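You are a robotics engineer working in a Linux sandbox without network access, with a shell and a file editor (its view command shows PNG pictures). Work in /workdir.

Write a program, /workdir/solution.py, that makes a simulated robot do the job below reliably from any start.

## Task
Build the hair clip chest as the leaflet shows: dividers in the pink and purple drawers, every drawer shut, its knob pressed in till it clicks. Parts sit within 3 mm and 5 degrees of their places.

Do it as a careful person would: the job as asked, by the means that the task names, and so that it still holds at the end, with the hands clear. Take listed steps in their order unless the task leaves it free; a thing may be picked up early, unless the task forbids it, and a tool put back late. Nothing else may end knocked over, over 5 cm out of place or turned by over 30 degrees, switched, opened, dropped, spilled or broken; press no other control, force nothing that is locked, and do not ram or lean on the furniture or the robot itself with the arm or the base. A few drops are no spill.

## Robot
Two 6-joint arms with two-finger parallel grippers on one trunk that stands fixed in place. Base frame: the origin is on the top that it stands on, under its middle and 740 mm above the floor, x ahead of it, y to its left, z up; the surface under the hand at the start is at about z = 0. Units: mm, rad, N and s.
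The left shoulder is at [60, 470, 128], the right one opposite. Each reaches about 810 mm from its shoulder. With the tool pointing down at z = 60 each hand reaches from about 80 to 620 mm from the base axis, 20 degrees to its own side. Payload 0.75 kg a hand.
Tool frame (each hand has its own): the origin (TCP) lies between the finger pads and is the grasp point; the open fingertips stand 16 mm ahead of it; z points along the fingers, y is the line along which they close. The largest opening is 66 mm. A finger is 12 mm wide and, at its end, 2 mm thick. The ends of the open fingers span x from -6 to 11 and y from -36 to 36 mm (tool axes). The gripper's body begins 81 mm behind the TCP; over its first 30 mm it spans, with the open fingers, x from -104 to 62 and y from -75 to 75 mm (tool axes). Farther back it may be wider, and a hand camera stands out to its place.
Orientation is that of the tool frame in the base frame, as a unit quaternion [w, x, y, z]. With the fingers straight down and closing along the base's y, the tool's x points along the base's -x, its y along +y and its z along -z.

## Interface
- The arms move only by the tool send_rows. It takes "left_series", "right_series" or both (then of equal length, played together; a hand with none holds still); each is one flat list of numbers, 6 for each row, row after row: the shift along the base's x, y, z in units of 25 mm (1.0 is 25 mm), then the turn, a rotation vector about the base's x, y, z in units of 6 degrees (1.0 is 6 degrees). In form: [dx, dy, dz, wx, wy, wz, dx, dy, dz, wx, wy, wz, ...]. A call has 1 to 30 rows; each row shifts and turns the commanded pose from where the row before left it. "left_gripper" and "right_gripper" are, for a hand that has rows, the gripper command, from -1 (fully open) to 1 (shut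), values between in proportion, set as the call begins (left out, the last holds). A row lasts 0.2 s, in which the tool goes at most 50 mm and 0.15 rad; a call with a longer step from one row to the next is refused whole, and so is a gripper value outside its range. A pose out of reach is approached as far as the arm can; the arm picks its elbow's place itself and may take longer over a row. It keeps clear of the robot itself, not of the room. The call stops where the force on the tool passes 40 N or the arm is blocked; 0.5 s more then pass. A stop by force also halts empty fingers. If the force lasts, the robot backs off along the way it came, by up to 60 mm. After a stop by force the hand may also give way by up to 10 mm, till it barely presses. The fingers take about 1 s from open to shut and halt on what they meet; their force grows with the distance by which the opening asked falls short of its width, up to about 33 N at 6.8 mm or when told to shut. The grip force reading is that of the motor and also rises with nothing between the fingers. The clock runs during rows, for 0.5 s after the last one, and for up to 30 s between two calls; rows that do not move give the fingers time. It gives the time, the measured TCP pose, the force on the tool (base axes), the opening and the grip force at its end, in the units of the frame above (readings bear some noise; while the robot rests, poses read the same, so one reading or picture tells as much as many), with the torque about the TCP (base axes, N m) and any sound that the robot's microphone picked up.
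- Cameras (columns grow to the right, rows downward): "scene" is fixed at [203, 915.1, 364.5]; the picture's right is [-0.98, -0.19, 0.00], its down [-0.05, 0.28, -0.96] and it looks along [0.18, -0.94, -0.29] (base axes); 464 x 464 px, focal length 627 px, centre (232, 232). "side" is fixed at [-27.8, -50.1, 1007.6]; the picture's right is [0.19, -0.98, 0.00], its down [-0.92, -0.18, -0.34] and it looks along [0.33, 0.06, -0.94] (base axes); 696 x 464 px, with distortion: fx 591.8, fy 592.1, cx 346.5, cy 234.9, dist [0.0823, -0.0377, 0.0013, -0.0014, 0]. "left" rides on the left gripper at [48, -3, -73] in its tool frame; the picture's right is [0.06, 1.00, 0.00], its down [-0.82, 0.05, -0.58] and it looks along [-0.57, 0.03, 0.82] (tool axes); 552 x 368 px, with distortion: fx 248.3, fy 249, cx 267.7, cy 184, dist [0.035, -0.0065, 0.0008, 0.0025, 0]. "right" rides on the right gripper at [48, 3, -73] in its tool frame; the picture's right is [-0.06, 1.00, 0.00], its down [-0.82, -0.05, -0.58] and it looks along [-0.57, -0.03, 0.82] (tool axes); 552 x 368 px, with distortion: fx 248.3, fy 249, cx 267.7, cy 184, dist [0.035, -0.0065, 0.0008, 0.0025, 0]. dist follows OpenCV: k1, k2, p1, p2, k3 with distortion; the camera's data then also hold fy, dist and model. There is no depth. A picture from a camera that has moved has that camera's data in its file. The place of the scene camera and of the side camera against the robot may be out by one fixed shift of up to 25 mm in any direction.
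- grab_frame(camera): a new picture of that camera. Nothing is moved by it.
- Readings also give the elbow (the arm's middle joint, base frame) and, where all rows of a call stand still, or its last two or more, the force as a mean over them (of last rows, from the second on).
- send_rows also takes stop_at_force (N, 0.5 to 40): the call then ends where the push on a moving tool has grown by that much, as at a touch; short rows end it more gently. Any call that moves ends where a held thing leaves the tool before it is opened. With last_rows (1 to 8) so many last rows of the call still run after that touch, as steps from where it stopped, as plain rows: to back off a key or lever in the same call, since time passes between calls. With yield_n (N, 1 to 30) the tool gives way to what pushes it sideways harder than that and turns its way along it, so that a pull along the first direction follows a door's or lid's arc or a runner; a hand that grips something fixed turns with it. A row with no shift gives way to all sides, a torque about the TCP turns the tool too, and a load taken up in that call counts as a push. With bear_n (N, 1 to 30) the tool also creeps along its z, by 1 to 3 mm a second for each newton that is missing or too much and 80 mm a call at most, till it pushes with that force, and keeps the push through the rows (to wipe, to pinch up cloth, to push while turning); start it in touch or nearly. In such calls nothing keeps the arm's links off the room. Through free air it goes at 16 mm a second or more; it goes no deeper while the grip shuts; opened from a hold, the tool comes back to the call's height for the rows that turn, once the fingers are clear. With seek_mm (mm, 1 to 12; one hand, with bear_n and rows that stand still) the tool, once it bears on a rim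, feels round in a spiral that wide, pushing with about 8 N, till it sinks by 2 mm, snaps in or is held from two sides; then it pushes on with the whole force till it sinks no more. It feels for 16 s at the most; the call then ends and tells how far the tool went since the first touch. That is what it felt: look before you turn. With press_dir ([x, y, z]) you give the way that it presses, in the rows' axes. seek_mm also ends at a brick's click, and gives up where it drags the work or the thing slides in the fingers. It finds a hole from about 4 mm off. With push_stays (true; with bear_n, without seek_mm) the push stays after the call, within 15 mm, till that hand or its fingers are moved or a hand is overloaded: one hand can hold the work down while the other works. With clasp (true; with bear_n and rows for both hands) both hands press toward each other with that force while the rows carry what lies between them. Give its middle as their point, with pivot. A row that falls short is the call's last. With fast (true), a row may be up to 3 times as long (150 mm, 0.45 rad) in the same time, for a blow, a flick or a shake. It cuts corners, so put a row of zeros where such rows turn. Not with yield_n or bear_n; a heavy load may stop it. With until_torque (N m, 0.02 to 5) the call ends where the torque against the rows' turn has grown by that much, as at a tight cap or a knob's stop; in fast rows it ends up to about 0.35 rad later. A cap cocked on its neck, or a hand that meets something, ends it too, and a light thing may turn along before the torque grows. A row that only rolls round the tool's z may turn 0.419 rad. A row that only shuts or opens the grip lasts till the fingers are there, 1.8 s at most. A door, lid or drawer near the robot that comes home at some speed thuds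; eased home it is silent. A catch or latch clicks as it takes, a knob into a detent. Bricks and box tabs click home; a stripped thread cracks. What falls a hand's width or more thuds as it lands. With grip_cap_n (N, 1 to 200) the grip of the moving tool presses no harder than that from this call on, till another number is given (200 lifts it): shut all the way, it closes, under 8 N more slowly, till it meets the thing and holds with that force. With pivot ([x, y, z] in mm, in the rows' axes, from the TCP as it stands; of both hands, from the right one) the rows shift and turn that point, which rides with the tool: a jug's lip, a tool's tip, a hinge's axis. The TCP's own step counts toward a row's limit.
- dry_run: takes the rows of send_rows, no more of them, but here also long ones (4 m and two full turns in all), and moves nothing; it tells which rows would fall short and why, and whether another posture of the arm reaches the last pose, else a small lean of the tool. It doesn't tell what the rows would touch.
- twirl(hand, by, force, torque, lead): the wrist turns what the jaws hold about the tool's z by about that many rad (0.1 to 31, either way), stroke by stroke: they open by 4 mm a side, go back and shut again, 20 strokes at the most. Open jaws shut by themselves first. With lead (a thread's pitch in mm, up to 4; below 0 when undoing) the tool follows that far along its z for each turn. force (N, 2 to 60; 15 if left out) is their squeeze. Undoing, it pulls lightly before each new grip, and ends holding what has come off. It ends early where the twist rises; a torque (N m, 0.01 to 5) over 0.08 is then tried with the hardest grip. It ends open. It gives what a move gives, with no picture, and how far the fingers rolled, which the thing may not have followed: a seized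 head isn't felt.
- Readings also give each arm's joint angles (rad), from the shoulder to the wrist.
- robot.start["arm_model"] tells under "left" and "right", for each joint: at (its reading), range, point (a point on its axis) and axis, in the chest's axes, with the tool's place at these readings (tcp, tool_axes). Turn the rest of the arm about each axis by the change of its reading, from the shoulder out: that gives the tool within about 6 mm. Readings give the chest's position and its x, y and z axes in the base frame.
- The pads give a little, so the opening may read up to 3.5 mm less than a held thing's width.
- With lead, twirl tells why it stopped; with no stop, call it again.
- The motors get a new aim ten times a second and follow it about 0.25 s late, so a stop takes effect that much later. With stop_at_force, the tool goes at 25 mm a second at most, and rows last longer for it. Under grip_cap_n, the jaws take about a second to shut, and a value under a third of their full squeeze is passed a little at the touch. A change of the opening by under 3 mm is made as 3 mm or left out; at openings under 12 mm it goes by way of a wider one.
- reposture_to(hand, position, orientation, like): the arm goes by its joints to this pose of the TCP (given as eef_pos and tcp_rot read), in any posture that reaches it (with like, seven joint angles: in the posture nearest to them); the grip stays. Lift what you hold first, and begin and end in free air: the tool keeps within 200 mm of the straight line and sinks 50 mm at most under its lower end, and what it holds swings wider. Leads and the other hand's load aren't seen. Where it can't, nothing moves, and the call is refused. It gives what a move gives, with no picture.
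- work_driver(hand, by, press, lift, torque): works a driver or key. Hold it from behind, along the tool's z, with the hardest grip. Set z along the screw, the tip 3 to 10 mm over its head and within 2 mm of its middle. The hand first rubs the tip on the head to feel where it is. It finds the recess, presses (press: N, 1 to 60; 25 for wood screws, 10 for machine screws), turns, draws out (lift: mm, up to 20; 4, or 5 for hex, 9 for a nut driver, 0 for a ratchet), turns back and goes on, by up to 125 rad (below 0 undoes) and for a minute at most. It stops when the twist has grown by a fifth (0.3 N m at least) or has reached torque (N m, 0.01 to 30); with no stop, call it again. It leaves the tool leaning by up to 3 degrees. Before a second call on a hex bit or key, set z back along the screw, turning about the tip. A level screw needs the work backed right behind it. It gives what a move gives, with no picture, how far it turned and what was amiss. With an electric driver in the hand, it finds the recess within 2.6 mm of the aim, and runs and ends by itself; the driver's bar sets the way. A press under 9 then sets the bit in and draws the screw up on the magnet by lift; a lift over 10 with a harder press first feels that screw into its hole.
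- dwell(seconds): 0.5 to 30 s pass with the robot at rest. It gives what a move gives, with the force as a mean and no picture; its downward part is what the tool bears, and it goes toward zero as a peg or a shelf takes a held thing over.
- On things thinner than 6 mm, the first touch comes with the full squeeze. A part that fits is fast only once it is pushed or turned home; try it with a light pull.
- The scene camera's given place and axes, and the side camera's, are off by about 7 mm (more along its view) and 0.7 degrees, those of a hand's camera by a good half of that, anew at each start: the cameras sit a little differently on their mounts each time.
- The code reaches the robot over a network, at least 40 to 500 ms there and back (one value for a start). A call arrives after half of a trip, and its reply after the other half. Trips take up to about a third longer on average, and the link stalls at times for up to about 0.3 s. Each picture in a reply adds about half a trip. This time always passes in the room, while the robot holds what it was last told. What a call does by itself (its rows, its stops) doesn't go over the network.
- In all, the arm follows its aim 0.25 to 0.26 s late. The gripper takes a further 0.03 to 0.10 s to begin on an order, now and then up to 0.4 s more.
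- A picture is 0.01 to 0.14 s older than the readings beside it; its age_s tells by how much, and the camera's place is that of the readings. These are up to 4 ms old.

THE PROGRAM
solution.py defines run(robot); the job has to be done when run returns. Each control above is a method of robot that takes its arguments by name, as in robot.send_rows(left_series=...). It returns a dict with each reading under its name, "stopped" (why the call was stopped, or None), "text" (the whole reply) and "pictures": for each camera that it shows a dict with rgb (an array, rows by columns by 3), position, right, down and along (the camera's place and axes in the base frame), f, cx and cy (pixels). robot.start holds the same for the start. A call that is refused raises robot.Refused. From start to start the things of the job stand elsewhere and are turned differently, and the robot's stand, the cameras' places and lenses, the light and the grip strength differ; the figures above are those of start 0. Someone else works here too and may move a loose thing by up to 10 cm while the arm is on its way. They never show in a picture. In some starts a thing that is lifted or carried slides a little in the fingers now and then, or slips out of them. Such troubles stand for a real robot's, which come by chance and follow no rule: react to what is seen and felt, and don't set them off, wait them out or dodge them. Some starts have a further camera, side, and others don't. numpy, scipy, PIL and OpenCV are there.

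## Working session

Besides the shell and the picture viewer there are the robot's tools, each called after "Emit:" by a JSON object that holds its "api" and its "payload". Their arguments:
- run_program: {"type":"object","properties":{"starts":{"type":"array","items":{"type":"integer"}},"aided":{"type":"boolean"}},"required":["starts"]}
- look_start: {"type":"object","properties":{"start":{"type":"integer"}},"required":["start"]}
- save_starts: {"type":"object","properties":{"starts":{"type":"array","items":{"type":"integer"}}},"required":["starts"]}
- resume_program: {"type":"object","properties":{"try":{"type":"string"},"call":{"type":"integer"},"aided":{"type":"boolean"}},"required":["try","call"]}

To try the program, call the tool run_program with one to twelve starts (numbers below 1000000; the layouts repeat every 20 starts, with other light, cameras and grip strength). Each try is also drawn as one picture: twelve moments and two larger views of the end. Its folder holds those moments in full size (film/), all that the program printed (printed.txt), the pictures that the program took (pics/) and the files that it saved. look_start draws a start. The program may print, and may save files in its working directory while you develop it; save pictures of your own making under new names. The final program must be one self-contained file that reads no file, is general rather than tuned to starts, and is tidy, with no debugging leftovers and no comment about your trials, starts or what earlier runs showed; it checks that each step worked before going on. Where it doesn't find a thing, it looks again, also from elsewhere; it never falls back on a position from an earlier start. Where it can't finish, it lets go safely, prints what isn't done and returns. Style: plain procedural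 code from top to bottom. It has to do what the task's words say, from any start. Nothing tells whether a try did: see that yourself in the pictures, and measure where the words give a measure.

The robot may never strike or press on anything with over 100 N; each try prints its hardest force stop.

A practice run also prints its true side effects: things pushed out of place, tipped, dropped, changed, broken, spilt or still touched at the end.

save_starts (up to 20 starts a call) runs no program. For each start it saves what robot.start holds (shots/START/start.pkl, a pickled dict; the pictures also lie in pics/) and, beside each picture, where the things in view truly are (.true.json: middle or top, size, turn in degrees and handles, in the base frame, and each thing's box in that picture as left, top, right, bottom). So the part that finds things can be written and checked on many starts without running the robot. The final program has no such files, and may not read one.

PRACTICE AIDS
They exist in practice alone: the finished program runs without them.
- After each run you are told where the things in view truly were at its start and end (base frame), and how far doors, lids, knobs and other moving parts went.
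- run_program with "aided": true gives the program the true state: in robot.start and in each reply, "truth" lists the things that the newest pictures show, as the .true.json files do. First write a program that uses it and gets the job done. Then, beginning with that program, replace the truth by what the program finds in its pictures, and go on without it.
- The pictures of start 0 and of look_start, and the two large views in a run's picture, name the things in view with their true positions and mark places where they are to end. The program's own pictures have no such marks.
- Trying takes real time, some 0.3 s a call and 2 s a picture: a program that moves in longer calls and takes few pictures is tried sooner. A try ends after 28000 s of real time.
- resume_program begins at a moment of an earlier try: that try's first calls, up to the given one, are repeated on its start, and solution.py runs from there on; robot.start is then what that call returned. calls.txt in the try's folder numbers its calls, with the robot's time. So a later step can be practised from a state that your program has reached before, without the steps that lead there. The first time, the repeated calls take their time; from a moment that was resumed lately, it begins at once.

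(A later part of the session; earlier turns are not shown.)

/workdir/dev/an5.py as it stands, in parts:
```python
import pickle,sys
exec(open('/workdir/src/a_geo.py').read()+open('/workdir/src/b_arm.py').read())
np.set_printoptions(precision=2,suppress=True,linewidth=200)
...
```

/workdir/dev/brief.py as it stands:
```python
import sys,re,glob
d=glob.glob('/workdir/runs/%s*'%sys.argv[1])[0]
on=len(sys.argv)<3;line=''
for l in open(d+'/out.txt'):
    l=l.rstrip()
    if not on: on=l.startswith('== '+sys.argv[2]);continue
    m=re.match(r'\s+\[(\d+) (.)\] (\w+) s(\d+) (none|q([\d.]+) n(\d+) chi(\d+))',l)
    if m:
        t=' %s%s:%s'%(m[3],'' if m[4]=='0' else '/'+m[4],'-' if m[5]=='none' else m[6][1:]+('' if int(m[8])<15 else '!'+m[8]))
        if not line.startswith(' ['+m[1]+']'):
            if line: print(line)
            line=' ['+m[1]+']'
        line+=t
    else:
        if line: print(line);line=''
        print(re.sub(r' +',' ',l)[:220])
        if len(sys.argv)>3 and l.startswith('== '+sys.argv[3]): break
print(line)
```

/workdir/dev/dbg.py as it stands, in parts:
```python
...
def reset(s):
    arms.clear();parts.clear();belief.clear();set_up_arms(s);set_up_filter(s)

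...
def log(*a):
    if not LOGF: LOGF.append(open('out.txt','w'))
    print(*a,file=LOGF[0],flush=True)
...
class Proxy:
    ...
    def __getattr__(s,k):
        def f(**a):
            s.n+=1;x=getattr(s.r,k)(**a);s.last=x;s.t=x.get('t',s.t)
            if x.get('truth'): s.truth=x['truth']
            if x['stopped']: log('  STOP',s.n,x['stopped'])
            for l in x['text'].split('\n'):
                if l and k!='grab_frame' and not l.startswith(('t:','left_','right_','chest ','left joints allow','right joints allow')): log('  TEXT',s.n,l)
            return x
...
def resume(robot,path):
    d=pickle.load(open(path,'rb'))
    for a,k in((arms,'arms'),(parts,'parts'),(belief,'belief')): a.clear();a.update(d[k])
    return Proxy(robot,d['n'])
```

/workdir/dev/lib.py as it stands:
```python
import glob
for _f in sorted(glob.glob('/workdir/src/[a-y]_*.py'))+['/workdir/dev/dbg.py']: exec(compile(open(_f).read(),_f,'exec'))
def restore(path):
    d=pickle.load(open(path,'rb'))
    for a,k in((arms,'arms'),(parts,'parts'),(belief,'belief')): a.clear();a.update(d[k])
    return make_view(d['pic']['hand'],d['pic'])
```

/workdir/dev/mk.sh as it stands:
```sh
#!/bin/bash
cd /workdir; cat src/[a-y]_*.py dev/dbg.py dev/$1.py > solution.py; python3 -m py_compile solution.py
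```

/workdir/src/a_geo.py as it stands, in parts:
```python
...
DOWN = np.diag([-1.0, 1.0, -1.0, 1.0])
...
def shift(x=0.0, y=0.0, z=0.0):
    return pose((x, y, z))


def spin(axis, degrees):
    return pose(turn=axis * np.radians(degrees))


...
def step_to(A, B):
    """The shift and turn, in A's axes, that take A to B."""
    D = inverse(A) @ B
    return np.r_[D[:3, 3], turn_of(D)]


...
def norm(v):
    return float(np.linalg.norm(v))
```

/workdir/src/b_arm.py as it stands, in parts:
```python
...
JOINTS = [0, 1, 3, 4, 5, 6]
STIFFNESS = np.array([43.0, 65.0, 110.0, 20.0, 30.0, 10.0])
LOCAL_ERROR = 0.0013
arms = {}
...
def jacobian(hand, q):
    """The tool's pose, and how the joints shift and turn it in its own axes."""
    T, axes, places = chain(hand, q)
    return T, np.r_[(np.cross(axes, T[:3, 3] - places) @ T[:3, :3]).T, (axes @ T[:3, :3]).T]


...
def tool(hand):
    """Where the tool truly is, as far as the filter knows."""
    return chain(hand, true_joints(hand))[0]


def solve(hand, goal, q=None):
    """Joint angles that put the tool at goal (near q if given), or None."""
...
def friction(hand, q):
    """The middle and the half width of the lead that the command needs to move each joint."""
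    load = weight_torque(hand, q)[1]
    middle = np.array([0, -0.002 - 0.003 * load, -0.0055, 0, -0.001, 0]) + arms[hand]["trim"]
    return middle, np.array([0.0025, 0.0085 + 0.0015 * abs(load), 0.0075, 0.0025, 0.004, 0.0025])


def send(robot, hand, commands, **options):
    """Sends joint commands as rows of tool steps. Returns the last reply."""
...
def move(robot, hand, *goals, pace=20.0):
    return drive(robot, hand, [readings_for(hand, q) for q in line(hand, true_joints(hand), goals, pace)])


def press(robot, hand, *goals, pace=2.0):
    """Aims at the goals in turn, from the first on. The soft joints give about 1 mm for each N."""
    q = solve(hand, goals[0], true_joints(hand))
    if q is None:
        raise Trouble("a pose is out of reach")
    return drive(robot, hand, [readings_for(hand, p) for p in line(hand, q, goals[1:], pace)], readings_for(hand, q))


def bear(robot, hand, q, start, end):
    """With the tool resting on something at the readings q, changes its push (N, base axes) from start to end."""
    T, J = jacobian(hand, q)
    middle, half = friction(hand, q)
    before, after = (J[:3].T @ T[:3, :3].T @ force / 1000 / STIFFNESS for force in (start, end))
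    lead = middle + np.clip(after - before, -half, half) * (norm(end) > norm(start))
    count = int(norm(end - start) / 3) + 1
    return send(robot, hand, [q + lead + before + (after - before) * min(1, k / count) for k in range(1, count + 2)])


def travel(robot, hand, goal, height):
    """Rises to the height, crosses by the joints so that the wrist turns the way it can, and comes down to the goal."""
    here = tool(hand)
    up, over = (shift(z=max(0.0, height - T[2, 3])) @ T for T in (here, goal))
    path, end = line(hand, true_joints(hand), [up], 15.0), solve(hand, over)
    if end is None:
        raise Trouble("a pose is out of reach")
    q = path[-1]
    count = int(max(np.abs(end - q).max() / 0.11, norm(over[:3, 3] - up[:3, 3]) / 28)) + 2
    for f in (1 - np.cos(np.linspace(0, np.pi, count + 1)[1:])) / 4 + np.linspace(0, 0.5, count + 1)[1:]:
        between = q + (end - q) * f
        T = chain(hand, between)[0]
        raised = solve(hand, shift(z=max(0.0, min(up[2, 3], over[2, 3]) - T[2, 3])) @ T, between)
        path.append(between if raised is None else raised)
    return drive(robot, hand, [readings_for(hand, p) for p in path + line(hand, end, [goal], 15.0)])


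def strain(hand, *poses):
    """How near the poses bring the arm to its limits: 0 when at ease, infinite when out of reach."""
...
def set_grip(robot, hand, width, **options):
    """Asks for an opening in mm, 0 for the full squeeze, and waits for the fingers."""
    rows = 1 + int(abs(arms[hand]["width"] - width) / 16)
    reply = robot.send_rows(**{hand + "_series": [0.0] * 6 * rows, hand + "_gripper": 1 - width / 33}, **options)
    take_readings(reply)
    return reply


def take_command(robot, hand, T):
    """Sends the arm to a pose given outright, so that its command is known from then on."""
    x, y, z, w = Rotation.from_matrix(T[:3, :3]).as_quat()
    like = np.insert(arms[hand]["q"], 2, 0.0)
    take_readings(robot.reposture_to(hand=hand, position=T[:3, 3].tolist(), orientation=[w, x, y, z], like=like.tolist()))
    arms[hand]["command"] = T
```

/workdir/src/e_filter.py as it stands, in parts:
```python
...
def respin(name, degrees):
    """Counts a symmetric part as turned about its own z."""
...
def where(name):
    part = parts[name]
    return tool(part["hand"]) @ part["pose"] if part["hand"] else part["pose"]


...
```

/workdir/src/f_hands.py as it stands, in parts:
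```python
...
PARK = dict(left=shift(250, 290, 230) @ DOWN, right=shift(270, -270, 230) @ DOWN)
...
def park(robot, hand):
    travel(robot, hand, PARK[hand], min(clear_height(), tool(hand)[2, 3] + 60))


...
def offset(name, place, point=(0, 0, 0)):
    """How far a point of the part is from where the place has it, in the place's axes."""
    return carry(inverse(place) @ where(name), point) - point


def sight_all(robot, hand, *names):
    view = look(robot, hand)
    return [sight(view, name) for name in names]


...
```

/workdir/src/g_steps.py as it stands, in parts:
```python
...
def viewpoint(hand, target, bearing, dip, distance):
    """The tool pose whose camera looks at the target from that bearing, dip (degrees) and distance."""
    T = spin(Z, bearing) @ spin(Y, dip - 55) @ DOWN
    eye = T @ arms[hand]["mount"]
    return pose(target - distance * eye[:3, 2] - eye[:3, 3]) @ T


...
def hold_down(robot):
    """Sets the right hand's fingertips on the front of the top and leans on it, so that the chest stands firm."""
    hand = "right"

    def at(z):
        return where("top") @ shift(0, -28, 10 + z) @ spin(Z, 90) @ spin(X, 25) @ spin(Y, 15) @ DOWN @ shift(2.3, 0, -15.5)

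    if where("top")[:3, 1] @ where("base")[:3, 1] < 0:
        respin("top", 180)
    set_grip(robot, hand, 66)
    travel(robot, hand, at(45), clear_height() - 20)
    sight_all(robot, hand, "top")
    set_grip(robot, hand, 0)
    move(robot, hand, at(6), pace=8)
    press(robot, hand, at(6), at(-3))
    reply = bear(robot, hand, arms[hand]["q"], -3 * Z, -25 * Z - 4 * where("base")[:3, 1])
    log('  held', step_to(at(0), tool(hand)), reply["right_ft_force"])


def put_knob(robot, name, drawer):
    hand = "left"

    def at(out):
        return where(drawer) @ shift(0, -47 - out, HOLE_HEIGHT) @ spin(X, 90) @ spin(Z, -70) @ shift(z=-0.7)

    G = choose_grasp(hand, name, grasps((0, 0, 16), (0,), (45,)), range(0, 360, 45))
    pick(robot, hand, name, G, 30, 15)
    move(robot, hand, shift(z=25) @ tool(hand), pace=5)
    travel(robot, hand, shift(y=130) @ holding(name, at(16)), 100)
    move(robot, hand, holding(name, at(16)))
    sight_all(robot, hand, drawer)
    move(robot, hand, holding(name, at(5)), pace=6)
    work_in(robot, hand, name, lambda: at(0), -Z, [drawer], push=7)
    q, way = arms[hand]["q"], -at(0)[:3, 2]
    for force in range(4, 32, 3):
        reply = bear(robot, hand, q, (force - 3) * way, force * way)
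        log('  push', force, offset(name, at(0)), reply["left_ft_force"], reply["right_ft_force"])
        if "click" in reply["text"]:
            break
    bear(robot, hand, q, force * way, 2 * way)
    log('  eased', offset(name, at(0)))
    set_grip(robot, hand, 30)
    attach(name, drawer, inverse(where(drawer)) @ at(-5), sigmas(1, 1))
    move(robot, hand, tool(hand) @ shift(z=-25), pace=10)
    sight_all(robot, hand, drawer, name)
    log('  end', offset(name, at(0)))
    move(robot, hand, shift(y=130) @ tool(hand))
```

```bash
cd /workdir && python3 dev/brief.py 023 | head -70; cat runs/023_start0/printed.txt
```

```text
 [409] top:.79
 STOP 413 stopped in row 5 (right hand): the force on the tool passed its limit at 51 N (the readings are from after the stop); the commanded pose is now the measured one
 TEXT 413 stops so far: 1, the hardest at 51 N
 TEXT 413 stopped in row 5 (right hand): the force on the tool passed its limit at 51 N (the readings are from after the stop); the commanded pose is now the measured one
 held [ 4.14 1.55 0.97 0. 0.01 -0.01] [0.7, -0.9, 0.0]
== hold at call 413 t=760 cpu=1
 TEXT 414 stops so far: 1, the hardest at 51 N
 TEXT 415 stops so far: 1, the hardest at 51 N
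 TEXT 416 stops so far: 1, the hardest at 51 N
 [417] knob1:.80
 TEXT 418 stops so far: 1, the hardest at 51 N
 TEXT 419 stops so far: 1, the hardest at 51 N
 [420] knob1:.64
 TEXT 421 stops so far: 1, the hardest at 51 N
 TEXT 422 stops so far: 1, the hardest at 51 N
 pick miss [ 0.52 -0.4 0.08 0.2 -0.15 -0.1 ]
 TEXT 423 stops so far: 1, the hardest at 51 N
 width 13.6
 TEXT 424 stops so far: 1, the hardest at 51 N
 TEXT 425 stops so far: 1, the hardest at 51 N
 TEXT 426 stops so far: 1, the hardest at 51 N
 [427] green1:.78
 TEXT 428 stops so far: 1, the hardest at 51 N
 [429] green1:.78
 TEXT 430 stops so far: 1, the hardest at 51 N
 TEXT 431 stops so far: 1, the hardest at 51 N
 TEXT 432 stops so far: 1, the hardest at 51 N
 TEXT 433 stops so far: 1, the hardest at 51 N
 TEXT 434 stops so far: 1, the hardest at 51 N
 before [ 0.82 -0.48 3.43] [ 0.12 -0.41 -0.84]
 TEXT 435 stops so far: 1, the hardest at 51 N
 pressed [ 1.44 -0.31 -5.03]
 TEXT 436 heard: snap
 TEXT 436 stops so far: 1, the hardest at 51 N
 push 4 [ -1.23 -5.13 -14.43] [-8.2, 1.1, -1.4] [0.5, 0.7, 0.3]
 TEXT 437 stops so far: 1, the hardest at 51 N
 push 7 [ -5.25 -10.33 -28.03] [-8.5, 0.4, -2.9] [1.4, 0.7, 2.8]
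 TEXT 438 stops so far: 1, the hardest at 51 N
 push 10 [-10.5 -16.77 -44.21] [-8.1, 1.5, -0.5] [-0.2, 0.3, -0.6]
 TEXT 439 stops so far: 1, the hardest at 51 N
 push 13 [-16.13 -21.05 -58.42] [-7.6, -1.2, -0.9] [0.4, -0.2, -0.1]
 TEXT 440 stops so far: 1, the hardest at 51 N
 push 16 [-20.66 -28.13 -73.28] [-8.9, -2.0, -0.9] [-0.7, 0.0, 0.6]
 TEXT 441 stops so far: 1, the hardest at 51 N
 push 19 [-26.76 -35.93 -88.17] [-6.8, -2.5, -1.7] [-0.1, -0.1, 0.3]
 TEXT 442 stops so far: 1, the hardest at 51 N
 push 22 [ -33. -45.38 -103.73] [-6.1, -0.1, -0.8] [0.5, 0.0, -1.1]
 TEXT 443 stops so far: 1, the hardest at 51 N
 push 25 [ -38.07 -52.98 -115.25] [-7.1, 1.5, -0.4] [0.7, -0.2, 0.4]
 STOP 444 stopped in row 3 (left hand): the held thing left the tool; the commanded pose is now the measured one
 TEXT 444 heard: pop
 TEXT 444 stops so far: 1, the hardest at 51 N
 TEXT 444 stopped in row 3 (left hand): the held thing left the tool; the commanded pose is now the measured one
 push 28 [ -47.39 -67.42 -136.59] [-0.5, 2.6, -0.8] [1.0, -0.3, -0.2]
 TEXT 445 stops so far: 1, the hardest at 51 N
 push 31 [ -56.42 -71.19 -150.45] [0.0, -0.5, -0.5] [-0.1, -1.6, -0.4]
 TEXT 446 stops so far: 1, the hardest at 51 N
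 eased [ -5.09 0.7 -17.21]
 TEXT 447 stops so far: 1, the hardest at 51 N
 TEXT 448 stops so far: 1, the hardest at 51 N
 [449] green1:.00 green1/3:.04!382 green1/9:.03!451 knob1:- knob1/3:- knob1/9:-
 end [ 0. -0. -5.]
 TEXT 450 stops so far: 1, the hardest at 51 N
== k1 at call 450 t=824 cpu=2
 TEXT 451 stops so far: 1, the hardest at 51 N
 TEXT 452 stops so far: 1, the hardest at 51 N
 TEXT 453 stops so far: 1, the hardest at 51 N
 [454] knob2:.80
 TEXT 455 stops so far: 1, the hardest at 51 N
 TEXT 456 stops so far: 1, the hardest at 51 N
```

```bash
cd /workdir && python3 - <<'EOF'
p='dev/dbg.py';s=open(p).read()
s=s.replace("'left joints allow','right joints allow')","'left joints allow','right joints allow','stops so far','stopped in')")
open(p,'w').write(s)
EOF
cat > dev/p3.py <<'EOF'
def run(robot):
    robot=resume(robot,'/workdir/runs/018_start0/cp_top.pk')
    park(robot,'left');out=[]
    if where("top")[:3, 1] @ where("base")[:3, 1] < 0: respin("top", 180)
    def rec(h,r):
        q=arms[h]['q'];out.append((h,q.copy(),solve(h,arms[h]['command'],q),r[h+'_ft_force'],r[h+'_wrist_torque']));log(h,out[-1][2]-q,*out[-1][3:])
    for h,sg in(('right',1),('left',-1)):
        at=lambda z:where("top") @ shift(0, -22, 10 + z) @ spin(Z, 90) @ spin(X, 25*sg) @ spin(Y, 15) @ DOWN @ shift(2.3, 0, -15.5)
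        travel(robot,h,at(45),215);sight_all(robot,h,'top');set_grip(robot,h,0)
        move(robot,h,at(6),pace=8);press(robot,h,at(6),at(-8))
        q0=solve(h,arms[h]['command'],arms[h]['q'])
        rng=np.random.default_rng(0)
        for k in range(22):
            r=send(robot,h,[q0+rng.uniform(-1,1,6)*[.005,.008,.012,.02,.02,.03]]*2);rec(h,r)
        move(robot,h,at(45));set_grip(robot,h,66);park(robot,h)
    pickle.dump(out,open('probe.pk','wb'))
EOF
dev/mk.sh p3
```

```text
(no output)
```

Emit:
{"api": "resume_program", "payload": {"try": "018_start0", "call": 405}}

```text
start 0: the program ran to its end; ended at 832 s after 61 calls; force stops 0; side effects: none; picture: runs/024_start0/film.png
truly, at the start (base frame, mm): clip chest base middle [416.0, 26.0, 32.0], turned 11.0 degrees; chest tier middle [307.0, 385.0, 27.0], turned -90.0 degrees; chest tier middle [439.0, 385.0, 27.0], turned -90.0 degrees; chest top middle [454.0, 228.0, 22.0], turned -90.0 degrees; purple chest drawer middle [428.0, -230.0, 21.0], turned -90.0 degrees; white drawer divider middle [366.0, 283.0, 19.0], turned 0.0 degrees; purple chest drawer middle [308.0, -144.0, 21.0], turned -90.0 degrees; white drawer divider middle [366.0, 248.0, 19.0], turned 0.0 degrees; green chest drawer middle [308.0, -316.0, 21.0], turned -90.0 degrees; green chest drawer middle [428.0, -144.0, 21.0], turned -90.0 degrees; pink chest drawer middle [308.0, -230.0, 21.0], turned -90.0 degrees; white drawer divider middle [366.0, 213.0, 19.0], turned 0.0 degrees; pink chest drawer middle [428.0, -316.0, 21.0], turned -90.0 degrees; white drawer divider middle [366.0, 178.0, 19.0], turned 0.0 degrees; drawer knob middle [275.0, 270.0, 16.0], turned 90.0 degrees; drawer knob middle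 [275.0, 230.0, 16.0], turned 90.0 degrees
truly, at the end (base frame, mm): clip chest base middle [297.0, 10.0, 32.0], turned -87.0 degrees; chest tier middle [297.0, 10.0, 80.0], turned -87.0 degrees; chest tier middle [297.0, 10.0, 119.0], turned -87.0 degrees; chest top middle [298.0, 9.0, 153.0], turned -87.0 degrees; purple chest drawer middle [296.0, -21.0, 39.0], turned -87.0 degrees; purple chest drawer middle [293.0, 41.0, 39.0], turned -87.0 degrees; green chest drawer middle [293.0, 41.0, 78.0], turned -87.0 degrees; green chest drawer middle [296.0, -23.0, 78.0], turned -87.0 degrees; pink chest drawer middle [294.0, 41.0, 117.0], turned -88.0 degrees; pink chest drawer middle [297.0, -21.0, 117.0], turned -87.0 degrees; drawer knob middle [275.0, 270.0, 16.0], turned 90.0 degrees; drawer knob middle [275.0, 230.0, 16.0], turned 90.0 degrees; drawer knob middle [275.0, 190.0, 16.0], turned 90.0 degrees; drawer knob middle [313.0, 270.0, 16.0], turned 90.0 degrees; drawer knob middle [313.0, 230.0, 16.0], turned 90.0 degrees; drawer knob middle [313.0, 190.0, 16.0], turned 90.0 degrees
```

```bash
cd /workdir && python3 - <<'EOF'
exec(open('/workdir/dev/lib.py').read())
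v=restore('/workdir/runs/018_start0/0409.pkl')
out=pickle.load(open('runs/024_start0/probe.pk','rb'))
for h in('right','left'):
    D=[];Tq=[];F=[]
    for hh,q,c,f,t in out:
        if hh!=h: continue
        T,J=jacobian(h,q);R=T[:3,:3]
        Tq.append(-(J[:3].T@R.T@np.array(f)/1000+J[3:].T@R.T@np.array(t)));D.append(c-q);F.append(f)
    D=np.array(D);Tq=np.array(Tq);print(h,np.mean(F,0),np.std(F,0),friction(h,q)[0]*1000)
    for j in range(6):
        k=np.polyfit(D[:,j],Tq[:,j],1);print(j,'K %.1f zero at %.1f mrad  resid %.3f  sdD %.4f'%(k[0],-k[1]/k[0]*1000,np.std(Tq[:,j]-np.polyval(k,D[:,j])),D[:,j].std()))
EOF
```

```text
right [-5.   -1.66  8.6 ] [2.51 3.63 4.28] [  3.16 -22.6  -11.36  -3.99   3.33   5.85]
0 K 178.2 zero at 4.6 mrad  resid 0.593  sdD 0.0038
1 K 224.9 zero at -18.7 mrad  resid 1.782  sdD 0.0043
2 K 236.2 zero at -10.5 mrad  resid 1.028  sdD 0.0074
3 K 43.7 zero at 5.4 mrad  resid 0.334  sdD 0.0072
4 K 72.9 zero at 3.9 mrad  resid 0.702  sdD 0.0057
5 K 8.7 zero at 15.3 mrad  resid 0.048  sdD 0.0066
left [-4.04  0.35  7.87] [2.47 3.72 4.22] [  0.55 -33.06  14.9    2.07  -8.25  -9.64]
0 K 163.7 zero at -1.1 mrad  resid 0.441  sdD 0.0033
1 K 156.3 zero at -36.1 mrad  resid 1.848  sdD 0.0045
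2 K 247.8 zero at 11.5 mrad  resid 1.157  sdD 0.0072
3 K 38.9 zero at 16.9 mrad  resid 0.301  sdD 0.0081
4 K 69.1 zero at -6.3 mrad  resid 0.702  sdD 0.0077
5 K 9.2 zero at -8.1 mrad  resid 0.052  sdD 0.0076
```

```bash
cd /workdir && python3 - <<'EOF'
p='src/b_arm.py';s=open(p).read()
s=s.replace("STIFFNESS = np.array([43.0, 65.0, 110.0, 20.0, 30.0, 10.0])","STIFFNESS = np.array([230.0, 280.0, 270.0, 48.0, 80.0, 10.0])")
a=s.index("    before, after = (J[:3].T");b=s.index("def travel")
s=s[:a]+'''    forces = np.linspace(start, end, int(norm(end - start) / 2.5) + 2)[1:]
    leads = np.r_[forces, forces[-1:]] @ T[:3, :3] @ J[:3] / 1000 / STIFFNESS
    return send(robot, hand, q + middle + leads + np.clip(leads / 2, -half, half))


'''+s[b:]
open(p,'w').write(s)
p='src/g_steps.py';s=open(p).read()
s=s.replace('''    reply = bear(robot, hand, arms[hand]["q"], -3 * Z, -25 * Z - 4 * where("base")[:3, 1])
    log('  held', step_to(at(0), tool(hand)), reply["right_ft_force"])''','''    q, way = arms[hand]["q"], -Z - 0.15 * where("base")[:3, 1]
    for force in (8, 14, 20):
        reply = bear(robot, hand, q, (force - 6) * way, force * way)
        log('  held', force, step_to(at(0), tool(hand)), reply["right_ft_force"])''')
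s=s.replace('''        if "click" in reply["text"]:''','''        if "heard" in reply["text"] or offset(name, at(0))[2] < -11:''')
s=s.replace("for force in range(4, 32, 3):","for force in range(4, 28, 2):").replace("(force - 3) * way","(force - 2) * way")
s=s.replace("bear(robot, hand, q, force * way, 2 * way)",'bear(robot, hand, arms[hand]["q"], force * way, 2 * way)')
open(p,'w').write(s)
EOF
dev/mk.sh x2
```

```text
(no output)
```

Emit:
{"api": "resume_program", "payload": {"try": "018_start0", "call": 405}}

```text
start 0: the program ran to its end; ended at 878 s after 76 calls; force stops 0; side effects: dc top is still touched; picture: runs/025_start0/film.png
truly, at the start (base frame, mm): clip chest base middle [416.0, 26.0, 32.0], turned 11.0 degrees; chest tier middle [307.0, 385.0, 27.0], turned -90.0 degrees; chest tier middle [439.0, 385.0, 27.0], turned -90.0 degrees; chest top middle [454.0, 228.0, 22.0], turned -90.0 degrees; purple chest drawer middle [428.0, -230.0, 21.0], turned -90.0 degrees; white drawer divider middle [366.0, 283.0, 19.0], turned 0.0 degrees; purple chest drawer middle [308.0, -144.0, 21.0], turned -90.0 degrees; white drawer divider middle [366.0, 248.0, 19.0], turned 0.0 degrees; green chest drawer middle [308.0, -316.0, 21.0], turned -90.0 degrees; green chest drawer middle [428.0, -144.0, 21.0], turned -90.0 degrees; pink chest drawer middle [308.0, -230.0, 21.0], turned -90.0 degrees; white drawer divider middle [366.0, 213.0, 19.0], turned 0.0 degrees; pink chest drawer middle [428.0, -316.0, 21.0], turned -90.0 degrees; white drawer divider middle [366.0, 178.0, 19.0], turned 0.0 degrees; drawer knob middle [275.0, 270.0, 16.0], turned 90.0 degrees; drawer knob middle [275.0, 230.0, 16.0], turned 90.0 degrees
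truly, at the end (base frame, mm): clip chest base middle [296.0, 10.0, 32.0], turned -88.0 degrees; chest tier middle [296.0, 9.0, 80.0], turned -88.0 degrees; chest tier middle [296.0, 9.0, 119.0], turned -87.0 degrees; chest top middle [296.0, 9.0, 153.0], turned -87.0 degrees; purple chest drawer middle [295.0, -22.0, 39.0], turned -88.0 degrees; purple chest drawer middle [292.0, 41.0, 39.0], turned -88.0 degrees; green chest drawer middle [292.0, 41.0, 78.0], turned -88.0 degrees; green chest drawer middle [296.0, -23.0, 78.0], turned -87.0 degrees; pink chest drawer middle [292.0, 40.0, 117.0], turned -88.0 degrees; pink chest drawer middle [295.0, -23.0, 117.0], turned -88.0 degrees; drawer knob middle [243.0, -25.0, 117.0], turned 92.0 degrees; drawer knob middle [241.0, 39.0, 78.0], turned 92.0 degrees; drawer knob middle [274.0, 190.0, 16.0], turned 90.0 degrees; drawer knob middle [313.0, 270.0, 16.0], turned 90.0 degrees; drawer knob middle [312.0, 230.0, 16.0], turned 90.0 degrees; drawer knob middle [312.0, 190.0, 16.0], turned 90.0 degrees
```

```bash
cd /workdir && python3 dev/brief.py 025 | head -70; cat runs/025_start0/printed.txt
```

```text
 [409] top:.83
 held 8 [ 4.43 0.07 1.01 0. 0.01 -0.01] [0.5, 2.5, 8.8]
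 held 14 [ 4.72 -0.19 1.25 0. 0.01 -0.01] [-0.2, 1.8, 15.9]
 held 20 [ 4.77 -0.25 1.39 0. 0.01 -0.01] [3.9, 6.6, 25.8]
== hold at call 415 t=763 cpu=1
 [419] knob1:.82
 [422] knob1:.64
 pick miss [ 0.54 -0.31 -0.13 0.06 -0.11 0.13]
 width 13.6
 [431] green1:.85
 [433] green1:.85
 before [ 0.02 -0.09 2.2 ] [ 0.3 -0.04 -0.38]
 pressed [ 0.75 0.22 -2.42]
 push 4 [-0.62 -0.4 -3.96] [-0.8, -0.4, -3.2] [2.1, 2.1, 24.4]
 push 6 [-0.67 -0.39 -4.43] [-3.0, -3.9, -2.2] [3.1, 1.8, 23.8]
 push 8 [-0.57 -0.54 -4.4 ] [-3.8, -5.8, -2.8] [1.7, 3.1, 23.8]
 push 10 [-1.07 -0.42 -5.38] [-5.5, -5.5, -3.4] [2.2, 2.4, 22.9]
 push 12 [-1.02 -0.57 -5.48] [-5.6, -4.6, -4.8] [1.6, 2.4, 23.3]
 push 14 [-1.04 -0.53 -5.61] [-8.5, -5.6, -3.8] [2.2, 3.0, 23.3]
 push 16 [-1.34 -0.66 -5.69] [-7.7, -5.0, -6.4] [3.1, 3.5, 23.4]
 push 18 [-1.61 -0.78 -5.93] [-9.6, -5.9, -5.7] [2.4, 3.3, 23.1]
 TEXT 446 heard: snap
 push 20 [-1.66 -0.73 -7. ] [-8.2, -9.9, -9.6] [2.2, 4.2, 22.6]
 eased [-2.08 -0.49 -7.5 ]
 [450] green1:.78 knob1:.57
 end [ 0.73 -0.38 -4.96]
== k1 at call 451 t=823 cpu=2
 [455] knob2:.82
 [458] knob2:.62
 pick miss [-0.37 -0.35 -0.29 0.18 -0.43 -0.03]
 width 13.6
 [465] pink2:.86
 [467] pink2:.92
 before [-0.28 0.27 2.4 ] [ 0.14 -0.21 -0.63]
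 pressed [ 0.76 0.07 -4.46]
 push 4 [ 0.18 -0.13 -4.6 ] [-2.6, -1.5, -1.2] [1.7, -0.1, 22.7]
 push 6 [ 0.56 0.08 -4.66] [-4.7, -4.7, 0.4] [2.0, 1.7, 23.0]
 push 8 [ 0.33 -0.09 -4.98] [-7.1, -1.5, -0.9] [1.8, 1.2, 22.9]
 push 10 [ 0.36 -0.11 -4.99] [-7.7, -2.3, -1.5] [2.0, 1.3, 22.8]
 TEXT 476 heard: snap
 push 12 [-0.58 0.64 -5.65] [-6.2, -5.3, -3.5] [0.7, 2.0, 23.0]
 eased [-0.75 0.64 -5.65]
 [480] pink2:.65 pink2/3:.55 pink2/9:.72!69 knob2:.55
 end [ 0.39 -0.16 -5.02]
== k2 at call 481 t=878 cpu=4
```

```bash
cd /workdir && cat > dev/s1.py <<'EOF'
def run(robot):
    robot=Proxy(robot);s=robot.start;reset(s);out=[]
    for h in('right','left'): take_command(robot,h,PARK[h])
    for h,sg in(('left',1),('right',-1)):
        for y in (380,200,20):
            travel(robot,h,viewpoint(h,np.array([390,y*sg,0]),0,66,310),150)
            r=robot.grab_frame(camera=h)
            out.append((h,{k:(arms[k]['q'].copy(),arms[k]['width']) for k in arms},r['pictures'][h],r['truth']))
        park_pose=PARK[h];travel(robot,h,park_pose,150)
    pickle.dump((s,out),open('survey.pk','wb'))
EOF
dev/mk.sh s1; python3 - <<'EOF'
exec(open('/workdir/dev/lib.py').read())
for k in range(20):
    s=pickle.load(open('shots/%d/start.pkl'%k,'rb'));print(k,s['left_eef_pos'],s['right_eef_pos'],'side' in s['pictures'],end=' | ' if k%2==0 else '\n')
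reset(s)
for h,sg in(('left',1),('right',-1)):
    for y in (380,200,20):
        T=viewpoint(h,np.array([390,y*sg,0]),0,66,310);print(T[:3,3],strain(h,T))
EOF
```

```text
0 [289.9, 13.1, 222.7] [290.5, -203.3, 319.0] True | 1 [290.3, 11.4, 222.0] [314.2, -276.4, 265.1] True
2 [289.8, 5.0, 222.7] [390.5, -278.2, 225.8] True | 3 [350.6, 50.5, 221.9] [353.7, -274.0, 224.6] True
4 [290.0, 16.0, 222.8] [418.2, -303.4, 225.2] True | 5 [290.0, 5.0, 223.3] [325.9, -261.9, 252.5] True
6 [350.1, 54.6, 222.4] [349.4, -344.8, 258.5] True | 7 [289.1, 15.6, 222.9] [404.1, -310.9, 225.2] True
8 [289.2, 20.8, 223.4] [379.7, -248.9, 225.2] True | 9 [290.0, 9.0, 222.5] [277.4, -221.2, 329.6] True
10 [396.0, 469.4, 204.4] [323.4, -397.6, 325.1] True | 11 [289.6, 6.3, 222.5] [331.1, -297.8, 264.3] True
12 [289.8, 10.5, 222.1] [306.0, -285.7, 315.9] True | 13 [289.8, 19.2, 223.5] [308.7, -283.0, 301.6] True
14 [290.0, 9.4, 222.4] [299.9, -292.1, 340.5] True | 15 [350.7, 52.0, 222.8] [324.8, -264.1, 291.9] True
16 [351.3, 48.1, 222.0] [284.4, -211.8, 293.4] True | 17 [395.5, 469.5, 205.0] [271.2, -352.3, 308.3] True
18 [349.9, 56.1, 223.1] [363.8, -321.9, 262.3] True | 19 [289.6, 18.6, 222.0] [297.8, -293.6, 343.4] True
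[303.13 374.26 194.77] 0.0
[303.13 194.26 194.77] 0.0
[303.13  14.26 194.77] 0.8137452948842134
[ 291.58 -370.02  210.62] 0.09459096002857337
[ 291.58 -190.02  210.62] 0.0
[291.58 -10.02 210.62] inf
```

```bash
cd /workdir && sed -i 's/(380,200,20)/(370,215,60)/' dev/s1.py && dev/mk.sh s1 && python3 - <<'EOF'
exec(open('/workdir/dev/lib.py').read())
for k in (0,5,19):
    s=pickle.load(open('shots/%d/start.pkl'%k,'rb'));reset(s)
    print([round(strain(h,viewpoint(h,np.array([390,y*sg,0]),0,66,310)),2) for h,sg in(('left',1),('right',-1)) for y in (370,215,60)])
EOF
```

```text
[np.float64(0.0), np.float64(0.0), np.float64(0.04), np.float64(0.06), np.float64(0.0), np.float64(0.03)]
[np.float64(0.0), np.float64(0.0), np.float64(0.01), np.float64(0.06), np.float64(0.0), np.float64(0.05)]
[np.float64(0.0), np.float64(0.0), np.float64(0.01), np.float64(0.08), np.float64(0.0), np.float64(0.05)]
```

Emit:
{"api": "run_program", "payload": {"starts": [3,9,10,11,14,17], "aided": true}}

```text
start 3: the program ran to its end; ended at 32 s after 16 calls; force stops 0; side effects: none; picture: runs/026_start3/film.png
truly, at the start (base frame, mm): clip chest base middle [403.0, 19.0, 32.0], turned -83.0 degrees; chest tier middle [307.0, 385.0, 27.0], turned -90.0 degrees; chest tier middle [439.0, 385.0, 27.0], turned -90.0 degrees; chest top middle [454.0, 228.0, 22.0], turned -90.0 degrees; purple chest drawer middle [426.0, -240.0, 21.0], turned -95.0 degrees; white drawer divider middle [366.0, 283.0, 19.0], turned 0.0 degrees; purple chest drawer middle [314.0, -144.0, 21.0], turned -95.0 degrees; white drawer divider middle [366.0, 248.0, 19.0], turned 0.0 degrees; green chest drawer middle [299.0, -315.0, 21.0], turned -95.0 degrees; green chest drawer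 middle [434.0, -154.0, 21.0], turned -95.0 degrees; pink chest drawer middle [307.0, -230.0, 21.0], turned -95.0 degrees; white drawer divider middle [366.0, 213.0, 19.0], turned 0.0 degrees; pink chest drawer middle [419.0, -326.0, 21.0], turned -95.0 degrees; white drawer divider middle [366.0, 178.0, 19.0], turned 0.0 degrees; drawer knob middle [275.0, 270.0, 16.0], turned 90.0 degrees; drawer knob middle [275.0, 230.0, 16.0], turned 90.0 degrees
truly, at the end (base frame, mm): clip chest base middle [403.0, 19.0, 32.0], turned -83.0 degrees; chest tier middle [307.0, 385.0, 27.0], turned -90.0 degrees; chest tier middle [439.0, 385.0, 27.0], turned -90.0 degrees; chest top middle [454.0, 228.0, 22.0], turned -90.0 degrees; purple chest drawer middle [426.0, -240.0, 21.0], turned -95.0 degrees; white drawer divider middle [366.0, 283.0, 19.0], turned 0.0 degrees; purple chest drawer middle [314.0, -144.0, 21.0], turned -95.0 degrees; white drawer divider middle [366.0, 248.0, 19.0], turned 0.0 degrees; green chest drawer middle [299.0, -315.0, 21.0], turned -95.0 degrees; green chest drawer middle [434.0, -154.0, 21.0], turned -95.0 degrees; pink chest drawer middle [307.0, -230.0, 21.0], turned -95.0 degrees; white drawer divider middle [366.0, 213.0, 19.0], turned 0.0 degrees; pink chest drawer middle [419.0, -326.0, 21.0], turned -95.0 degrees; white drawer divider middle [366.0, 178.0, 19.0], turned 0.0 degrees; drawer knob middle [275.0, 270.0, 16.0], turned 90.0 degrees; drawer knob middle [275.0, 230.0, 16.0], turned 90.0 degrees

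start 9: the program ran to its end; ended at 31 s after 16 calls; force stops 0; side effects: none; picture: runs/026_start9/film.png
truly, at the start (base frame, mm): clip chest base middle [368.0, 22.0, 32.0], turned 36.0 degrees; chest tier middle [305.0, 405.0, 27.0], turned -1.0 degrees; chest tier middle [439.0, 385.0, 27.0], turned -90.0 degrees; chest top middle [454.0, 228.0, 22.0], turned -90.0 degrees; purple chest drawer middle [422.0, -247.0, 21.0], turned -85.0 degrees; white drawer divider middle [366.0, 283.0, 19.0], turned 0.0 degrees; purple chest drawer middle [295.0, -171.0, 21.0], turned -85.0 degrees; white drawer divider middle [366.0, 248.0, 19.0], turned 0.0 degrees; green chest drawer middle [309.0, -343.0, 21.0], turned -85.0 degrees; green chest drawer middle [414.0, -161.0, 21.0], turned -85.0 degrees; pink chest drawer middle [302.0, -257.0, 21.0], turned -85.0 degrees; white drawer divider middle [366.0, 213.0, 19.0], turned 0.0 degrees; pink chest drawer middle [429.0, -332.0, 21.0], turned -85.0 degrees; white drawer divider middle [366.0, 178.0, 19.0], turned 0.0 degrees; drawer knob middle [321.0, 314.0, 12.0], turned 32.0 degrees; drawer knob middle [289.0, 320.0, 12.0], turned 68.0 degrees
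truly, at the end (base frame, mm): clip chest base middle [368.0, 22.0, 32.0], turned 36.0 degrees; chest tier middle [305.0, 405.0, 27.0], turned -1.0 degrees; chest tier middle [439.0, 385.0, 27.0], turned -90.0 degrees; chest top middle [454.0, 228.0, 22.0], turned -90.0 degrees; purple chest drawer middle [422.0, -247.0, 21.0], turned -85.0 degrees; white drawer divider middle [366.0, 283.0, 19.0], turned 0.0 degrees; purple chest drawer middle [295.0, -171.0, 21.0], turned -85.0 degrees; white drawer divider middle [366.0, 248.0, 19.0], turned 0.0 degrees; green chest drawer middle [309.0, -343.0, 21.0], turned -85.0 degrees; green chest drawer middle [414.0, -161.0, 21.0], turned -85.0 degrees; pink chest drawer middle [302.0, -257.0, 21.0], turned -85.0 degrees; white drawer divider middle [366.0, 213.0, 19.0], turned 0.0 degrees; pink chest drawer middle [429.0, -332.0, 21.0], turned -85.0 degrees; white drawer divider middle [366.0, 178.0, 19.0], turned 0.0 degrees; drawer knob middle [321.0, 314.0, 12.0], turned 32.0 degrees; drawer knob middle [289.0, 320.0, 12.0], turned 68.0 degrees

start 10: the program ran to its end; ended at 32 s after 16 calls; force stops 0; side effects: none; picture: runs/026_start10/film.png
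truly, at the start (base frame, mm): clip chest base middle [390.0, -69.0, 32.0], turned -167.0 degrees; chest tier middle [307.0, 285.0, 27.0], turned -90.0 degrees; chest tier middle [439.0, 285.0, 27.0], turned -90.0 degrees; chest top middle [454.0, 128.0, 22.0], turned -90.0 degrees; purple chest drawer middle [439.0, -347.0, 21.0], turned -90.0 degrees; white drawer divider middle [366.0, 183.0, 19.0], turned 0.0 degrees; purple chest drawer middle [319.0, -261.0, 21.0], turned -90.0 degrees; white drawer divider middle [366.0, 148.0, 19.0], turned 0.0 degrees; green chest drawer middle [318.0, -433.0, 21.0], turned -90.0 degrees; green chest drawer middle [439.0, -261.0, 21.0], turned -90.0 degrees; pink chest drawer middle [319.0, -347.0, 21.0], turned -90.0 degrees; white drawer divider middle [366.0, 113.0, 19.0], turned 0.0 degrees; pink chest drawer middle [438.0, -433.0, 21.0], turned -90.0 degrees; white drawer divider middle [366.0, 78.0, 19.0], turned 0.0 degrees; drawer knob middle [275.0, 170.0, 16.0], turned 90.0 degrees; drawer knob middle [275.0, 130.0, 16.0], turned 90.0 degrees
truly, at the end (base frame, mm): clip chest base middle [390.0, -69.0, 32.0], turned -167.0 degrees; chest tier middle [307.0, 285.0, 27.0], turned -90.0 degrees; chest tier middle [439.0, 285.0, 27.0], turned -90.0 degrees; chest top middle [454.0, 128.0, 22.0], turned -90.0 degrees; purple chest drawer middle [439.0, -347.0, 21.0], turned -90.0 degrees; white drawer divider middle [366.0, 183.0, 19.0], turned 0.0 degrees; purple chest drawer middle [319.0, -261.0, 21.0], turned -90.0 degrees; white drawer divider middle [366.0, 148.0, 19.0], turned 0.0 degrees; green chest drawer middle [318.0, -433.0, 21.0], turned -90.0 degrees; green chest drawer middle [439.0, -261.0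, 21.0], turned -90.0 degrees; pink chest drawer middle [319.0, -347.0, 21.0], turned -90.0 degrees; white drawer divider middle [366.0, 113.0, 19.0], turned 0.0 degrees; pink chest drawer middle [438.0, -433.0, 21.0], turned -90.0 degrees; white drawer divider middle [366.0, 78.0, 19.0], turned 0.0 degrees; drawer knob middle [275.0, 170.0, 16.0], turned 90.0 degrees; drawer knob middle [275.0, 130.0, 16.0], turned 90.0 degrees

start 11: the program ran to its end; ended at 31 s after 16 calls; force stops 0; side effects: none; picture: runs/026_start11/film.png
truly, at the start (base frame, mm): clip chest base middle [338.0, 28.0, 32.0], turned -96.0 degrees; chest tier middle [257.0, 385.0, 27.0], turned -90.0 degrees; chest tier middle [389.0, 385.0, 27.0], turned -90.0 degrees; chest top middle [404.0, 228.0, 22.0], turned -90.0 degrees; purple chest drawer middle [381.0, -267.0, 21.0], turned -87.0 degrees; white drawer divider middle [316.0, 283.0, 19.0], turned 0.0 degrees; purple chest drawer middle [257.0, -188.0, 21.0], turned -87.0 degrees; white drawer divider middle [316.0, 248.0, 19.0], turned 0.0 degrees; green chest drawer middle [266.0, -360.0, 21.0], turned -87.0 degrees; green chest drawer middle [376.0, -182.0, 21.0], turned -87.0 degrees; pink chest drawer middle [261.0, -274.0, 21.0], turned -87.0 degrees; white drawer divider middle [316.0, 213.0, 19.0], turned 0.0 degrees; pink chest drawer middle [386.0, -353.0, 21.0], turned -87.0 degrees; white drawer divider middle [316.0, 178.0, 19.0], turned 0.0 degrees; drawer knob middle [225.0, 270.0, 16.0], turned 90.0 degrees; drawer knob middle [225.0, 230.0, 16.0], turned 90.0 degrees
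truly, at the end (base frame, mm): clip chest base middle [338.0, 28.0, 32.0], turned -96.0 degrees; chest tier middle [257.0, 385.0, 27.0], turned -90.0 degrees; chest tier middle [389.0, 385.0, 27.0], turned -90.0 degrees; chest top middle [404.0, 228.0, 22.0], turned -90.0 degrees; purple chest drawer middle [381.0, -267.0, 21.0], turned -87.0 degrees; white drawer divider middle [316.0, 283.0, 19.0], turned 0.0 degrees; purple chest drawer middle [257.0, -188.0, 21.0], turned -87.0 degrees; white drawer divider middle [316.0, 248.0, 19.0], turned 0.0 degrees; green chest drawer middle [266.0, -360.0, 21.0], turned -87.0 degrees; green chest drawer middle [376.0, -182.0, 21.0], turned -87.0 degrees; pink chest drawer middle [261.0, -274.0, 21.0], turned -87.0 degrees; white drawer divider middle [316.0, 213.0, 19.0], turned 0.0 degrees; pink chest drawer middle [386.0, -353.0, 21.0], turned -87.0 degrees; white drawer divider middle [316.0, 178.0, 19.0], turned 0.0 degrees; drawer knob middle [225.0, 270.0, 16.0], turned 90.0 degrees; drawer knob middle [225.0, 230.0, 16.0], turned 90.0 degrees

start 14: the program ran to its end; ended at 32 s after 16 calls; force stops 0; side effects: none; picture: runs/026_start14/film.png
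truly, at the start (base frame, mm): clip chest base middle [371.0, 3.0, 32.0], turned 179.0 degrees; chest tier middle [307.0, 335.0, 27.0], turned -90.0 degrees; chest tier middle [439.0, 335.0, 27.0], turned -90.0 degrees; chest top middle [454.0, 178.0, 22.0], turned -90.0 degrees; purple chest drawer middle [437.0, -298.0, 21.0], turned -91.0 degrees; white drawer divider middle [366.0, 233.0, 19.0], turned 0.0 degrees; purple chest drawer middle [318.0, -211.0, 21.0], turned -91.0 degrees; white drawer divider middle [366.0, 198.0, 19.0], turned 0.0 degrees; green chest drawer middle [316.0, -383.0, 21.0], turned -91.0 degrees; green chest drawer middle [438.0, -212.0, 21.0], turned -91.0 degrees; pink chest drawer middle [317.0, -297.0, 21.0], turned -91.0 degrees; white drawer divider middle [366.0, 163.0, 19.0], turned 0.0 degrees; pink chest drawer middle [436.0, -384.0, 21.0], turned -91.0 degrees; white drawer divider middle [366.0, 128.0, 19.0], turned 0.0 degrees; drawer knob middle [275.0, 220.0, 16.0], turned 90.0 degrees; drawer knob middle [275.0, 180.0, 16.0], turned 90.0 degrees
truly, at the end (base frame, mm): clip chest base middle [371.0, 3.0, 32.0], turned 179.0 degrees; chest tier middle [307.0, 335.0, 27.0], turned -90.0 degrees; chest tier middle [439.0, 335.0, 27.0], turned -90.0 degrees; chest top middle [454.0, 178.0, 22.0], turned -90.0 degrees; purple chest drawer middle [437.0, -298.0, 21.0], turned -91.0 degrees; white drawer divider middle [366.0, 233.0, 19.0], turned 0.0 degrees; purple chest drawer middle [318.0, -211.0, 21.0], turned -91.0 degrees; white drawer divider middle [366.0, 198.0, 19.0], turned 0.0 degrees; green chest drawer middle [316.0, -383.0, 21.0], turned -91.0 degrees; green chest drawer middle [438.0, -212.0, 21.0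], turned -91.0 degrees; pink chest drawer middle [317.0, -297.0, 21.0], turned -91.0 degrees; white drawer divider middle [366.0, 163.0, 19.0], turned 0.0 degrees; pink chest drawer middle [436.0, -384.0, 21.0], turned -91.0 degrees; white drawer divider middle [366.0, 128.0, 19.0], turned 0.0 degrees; drawer knob middle [275.0, 220.0, 16.0], turned 90.0 degrees; drawer knob middle [275.0, 180.0, 16.0], turned 90.0 degrees

start 17: the program ran to its end; ended at 28 s after 16 calls; force stops 0; side effects: none; picture: runs/026_start17/film.png
truly, at the start (base frame, mm): clip chest base middle [402.0, -74.0, 32.0], turned -100.0 degrees; chest tier middle [307.0, 285.0, 27.0], turned -90.0 degrees; chest tier middle [439.0, 285.0, 27.0], turned -90.0 degrees; chest top middle [454.0, 128.0, 22.0], turned -90.0 degrees; purple chest drawer middle [430.0, -373.0, 21.0], turned -89.0 degrees; white drawer divider middle [366.0, 183.0, 19.0], turned 0.0 degrees; purple chest drawer middle [308.0, -290.0, 21.0], turned -89.0 degrees; white drawer divider middle [366.0, 148.0, 19.0], turned 0.0 degrees; green chest drawer middle [312.0, -461.0, 21.0], turned -89.0 degrees; green chest drawer middle [428.0, -287.0, 21.0], turned -89.0 degrees; pink chest drawer middle [310.0, -376.0, 21.0], turned -89.0 degrees; white drawer divider middle [366.0, 113.0, 19.0], turned 0.0 degrees; pink chest drawer middle [432.0, -459.0, 21.0], turned -89.0 degrees; white drawer divider middle [366.0, 78.0, 19.0], turned 0.0 degrees; drawer knob middle [275.0, 170.0, 16.0], turned 90.0 degrees; drawer knob middle [275.0, 130.0, 16.0], turned 90.0 degrees
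truly, at the end (base frame, mm): clip chest base middle [402.0, -74.0, 32.0], turned -100.0 degrees; chest tier middle [307.0, 285.0, 27.0], turned -90.0 degrees; chest tier middle [439.0, 285.0, 27.0], turned -90.0 degrees; chest top middle [454.0, 128.0, 22.0], turned -90.0 degrees; purple chest drawer middle [430.0, -373.0, 21.0], turned -89.0 degrees; white drawer divider middle [366.0, 183.0, 19.0], turned 0.0 degrees; purple chest drawer middle [308.0, -290.0, 21.0], turned -89.0 degrees; white drawer divider middle [366.0, 148.0, 19.0], turned 0.0 degrees; green chest drawer middle [312.0, -461.0, 21.0], turned -89.0 degrees; green chest drawer middle [428.0, -287.0, 21.0], turned -89.0 degrees; pink chest drawer middle [310.0, -376.0, 21.0], turned -89.0 degrees; white drawer divider middle [366.0, 113.0, 19.0], turned 0.0 degrees; pink chest drawer middle [432.0, -459.0, 21.0], turned -89.0 degrees; white drawer divider middle [366.0, 78.0, 19.0], turned 0.0 degrees; drawer knob middle [275.0, 170.0, 16.0], turned 90.0 degrees; drawer knob middle [275.0, 130.0, 16.0], turned 90.0 degrees
```

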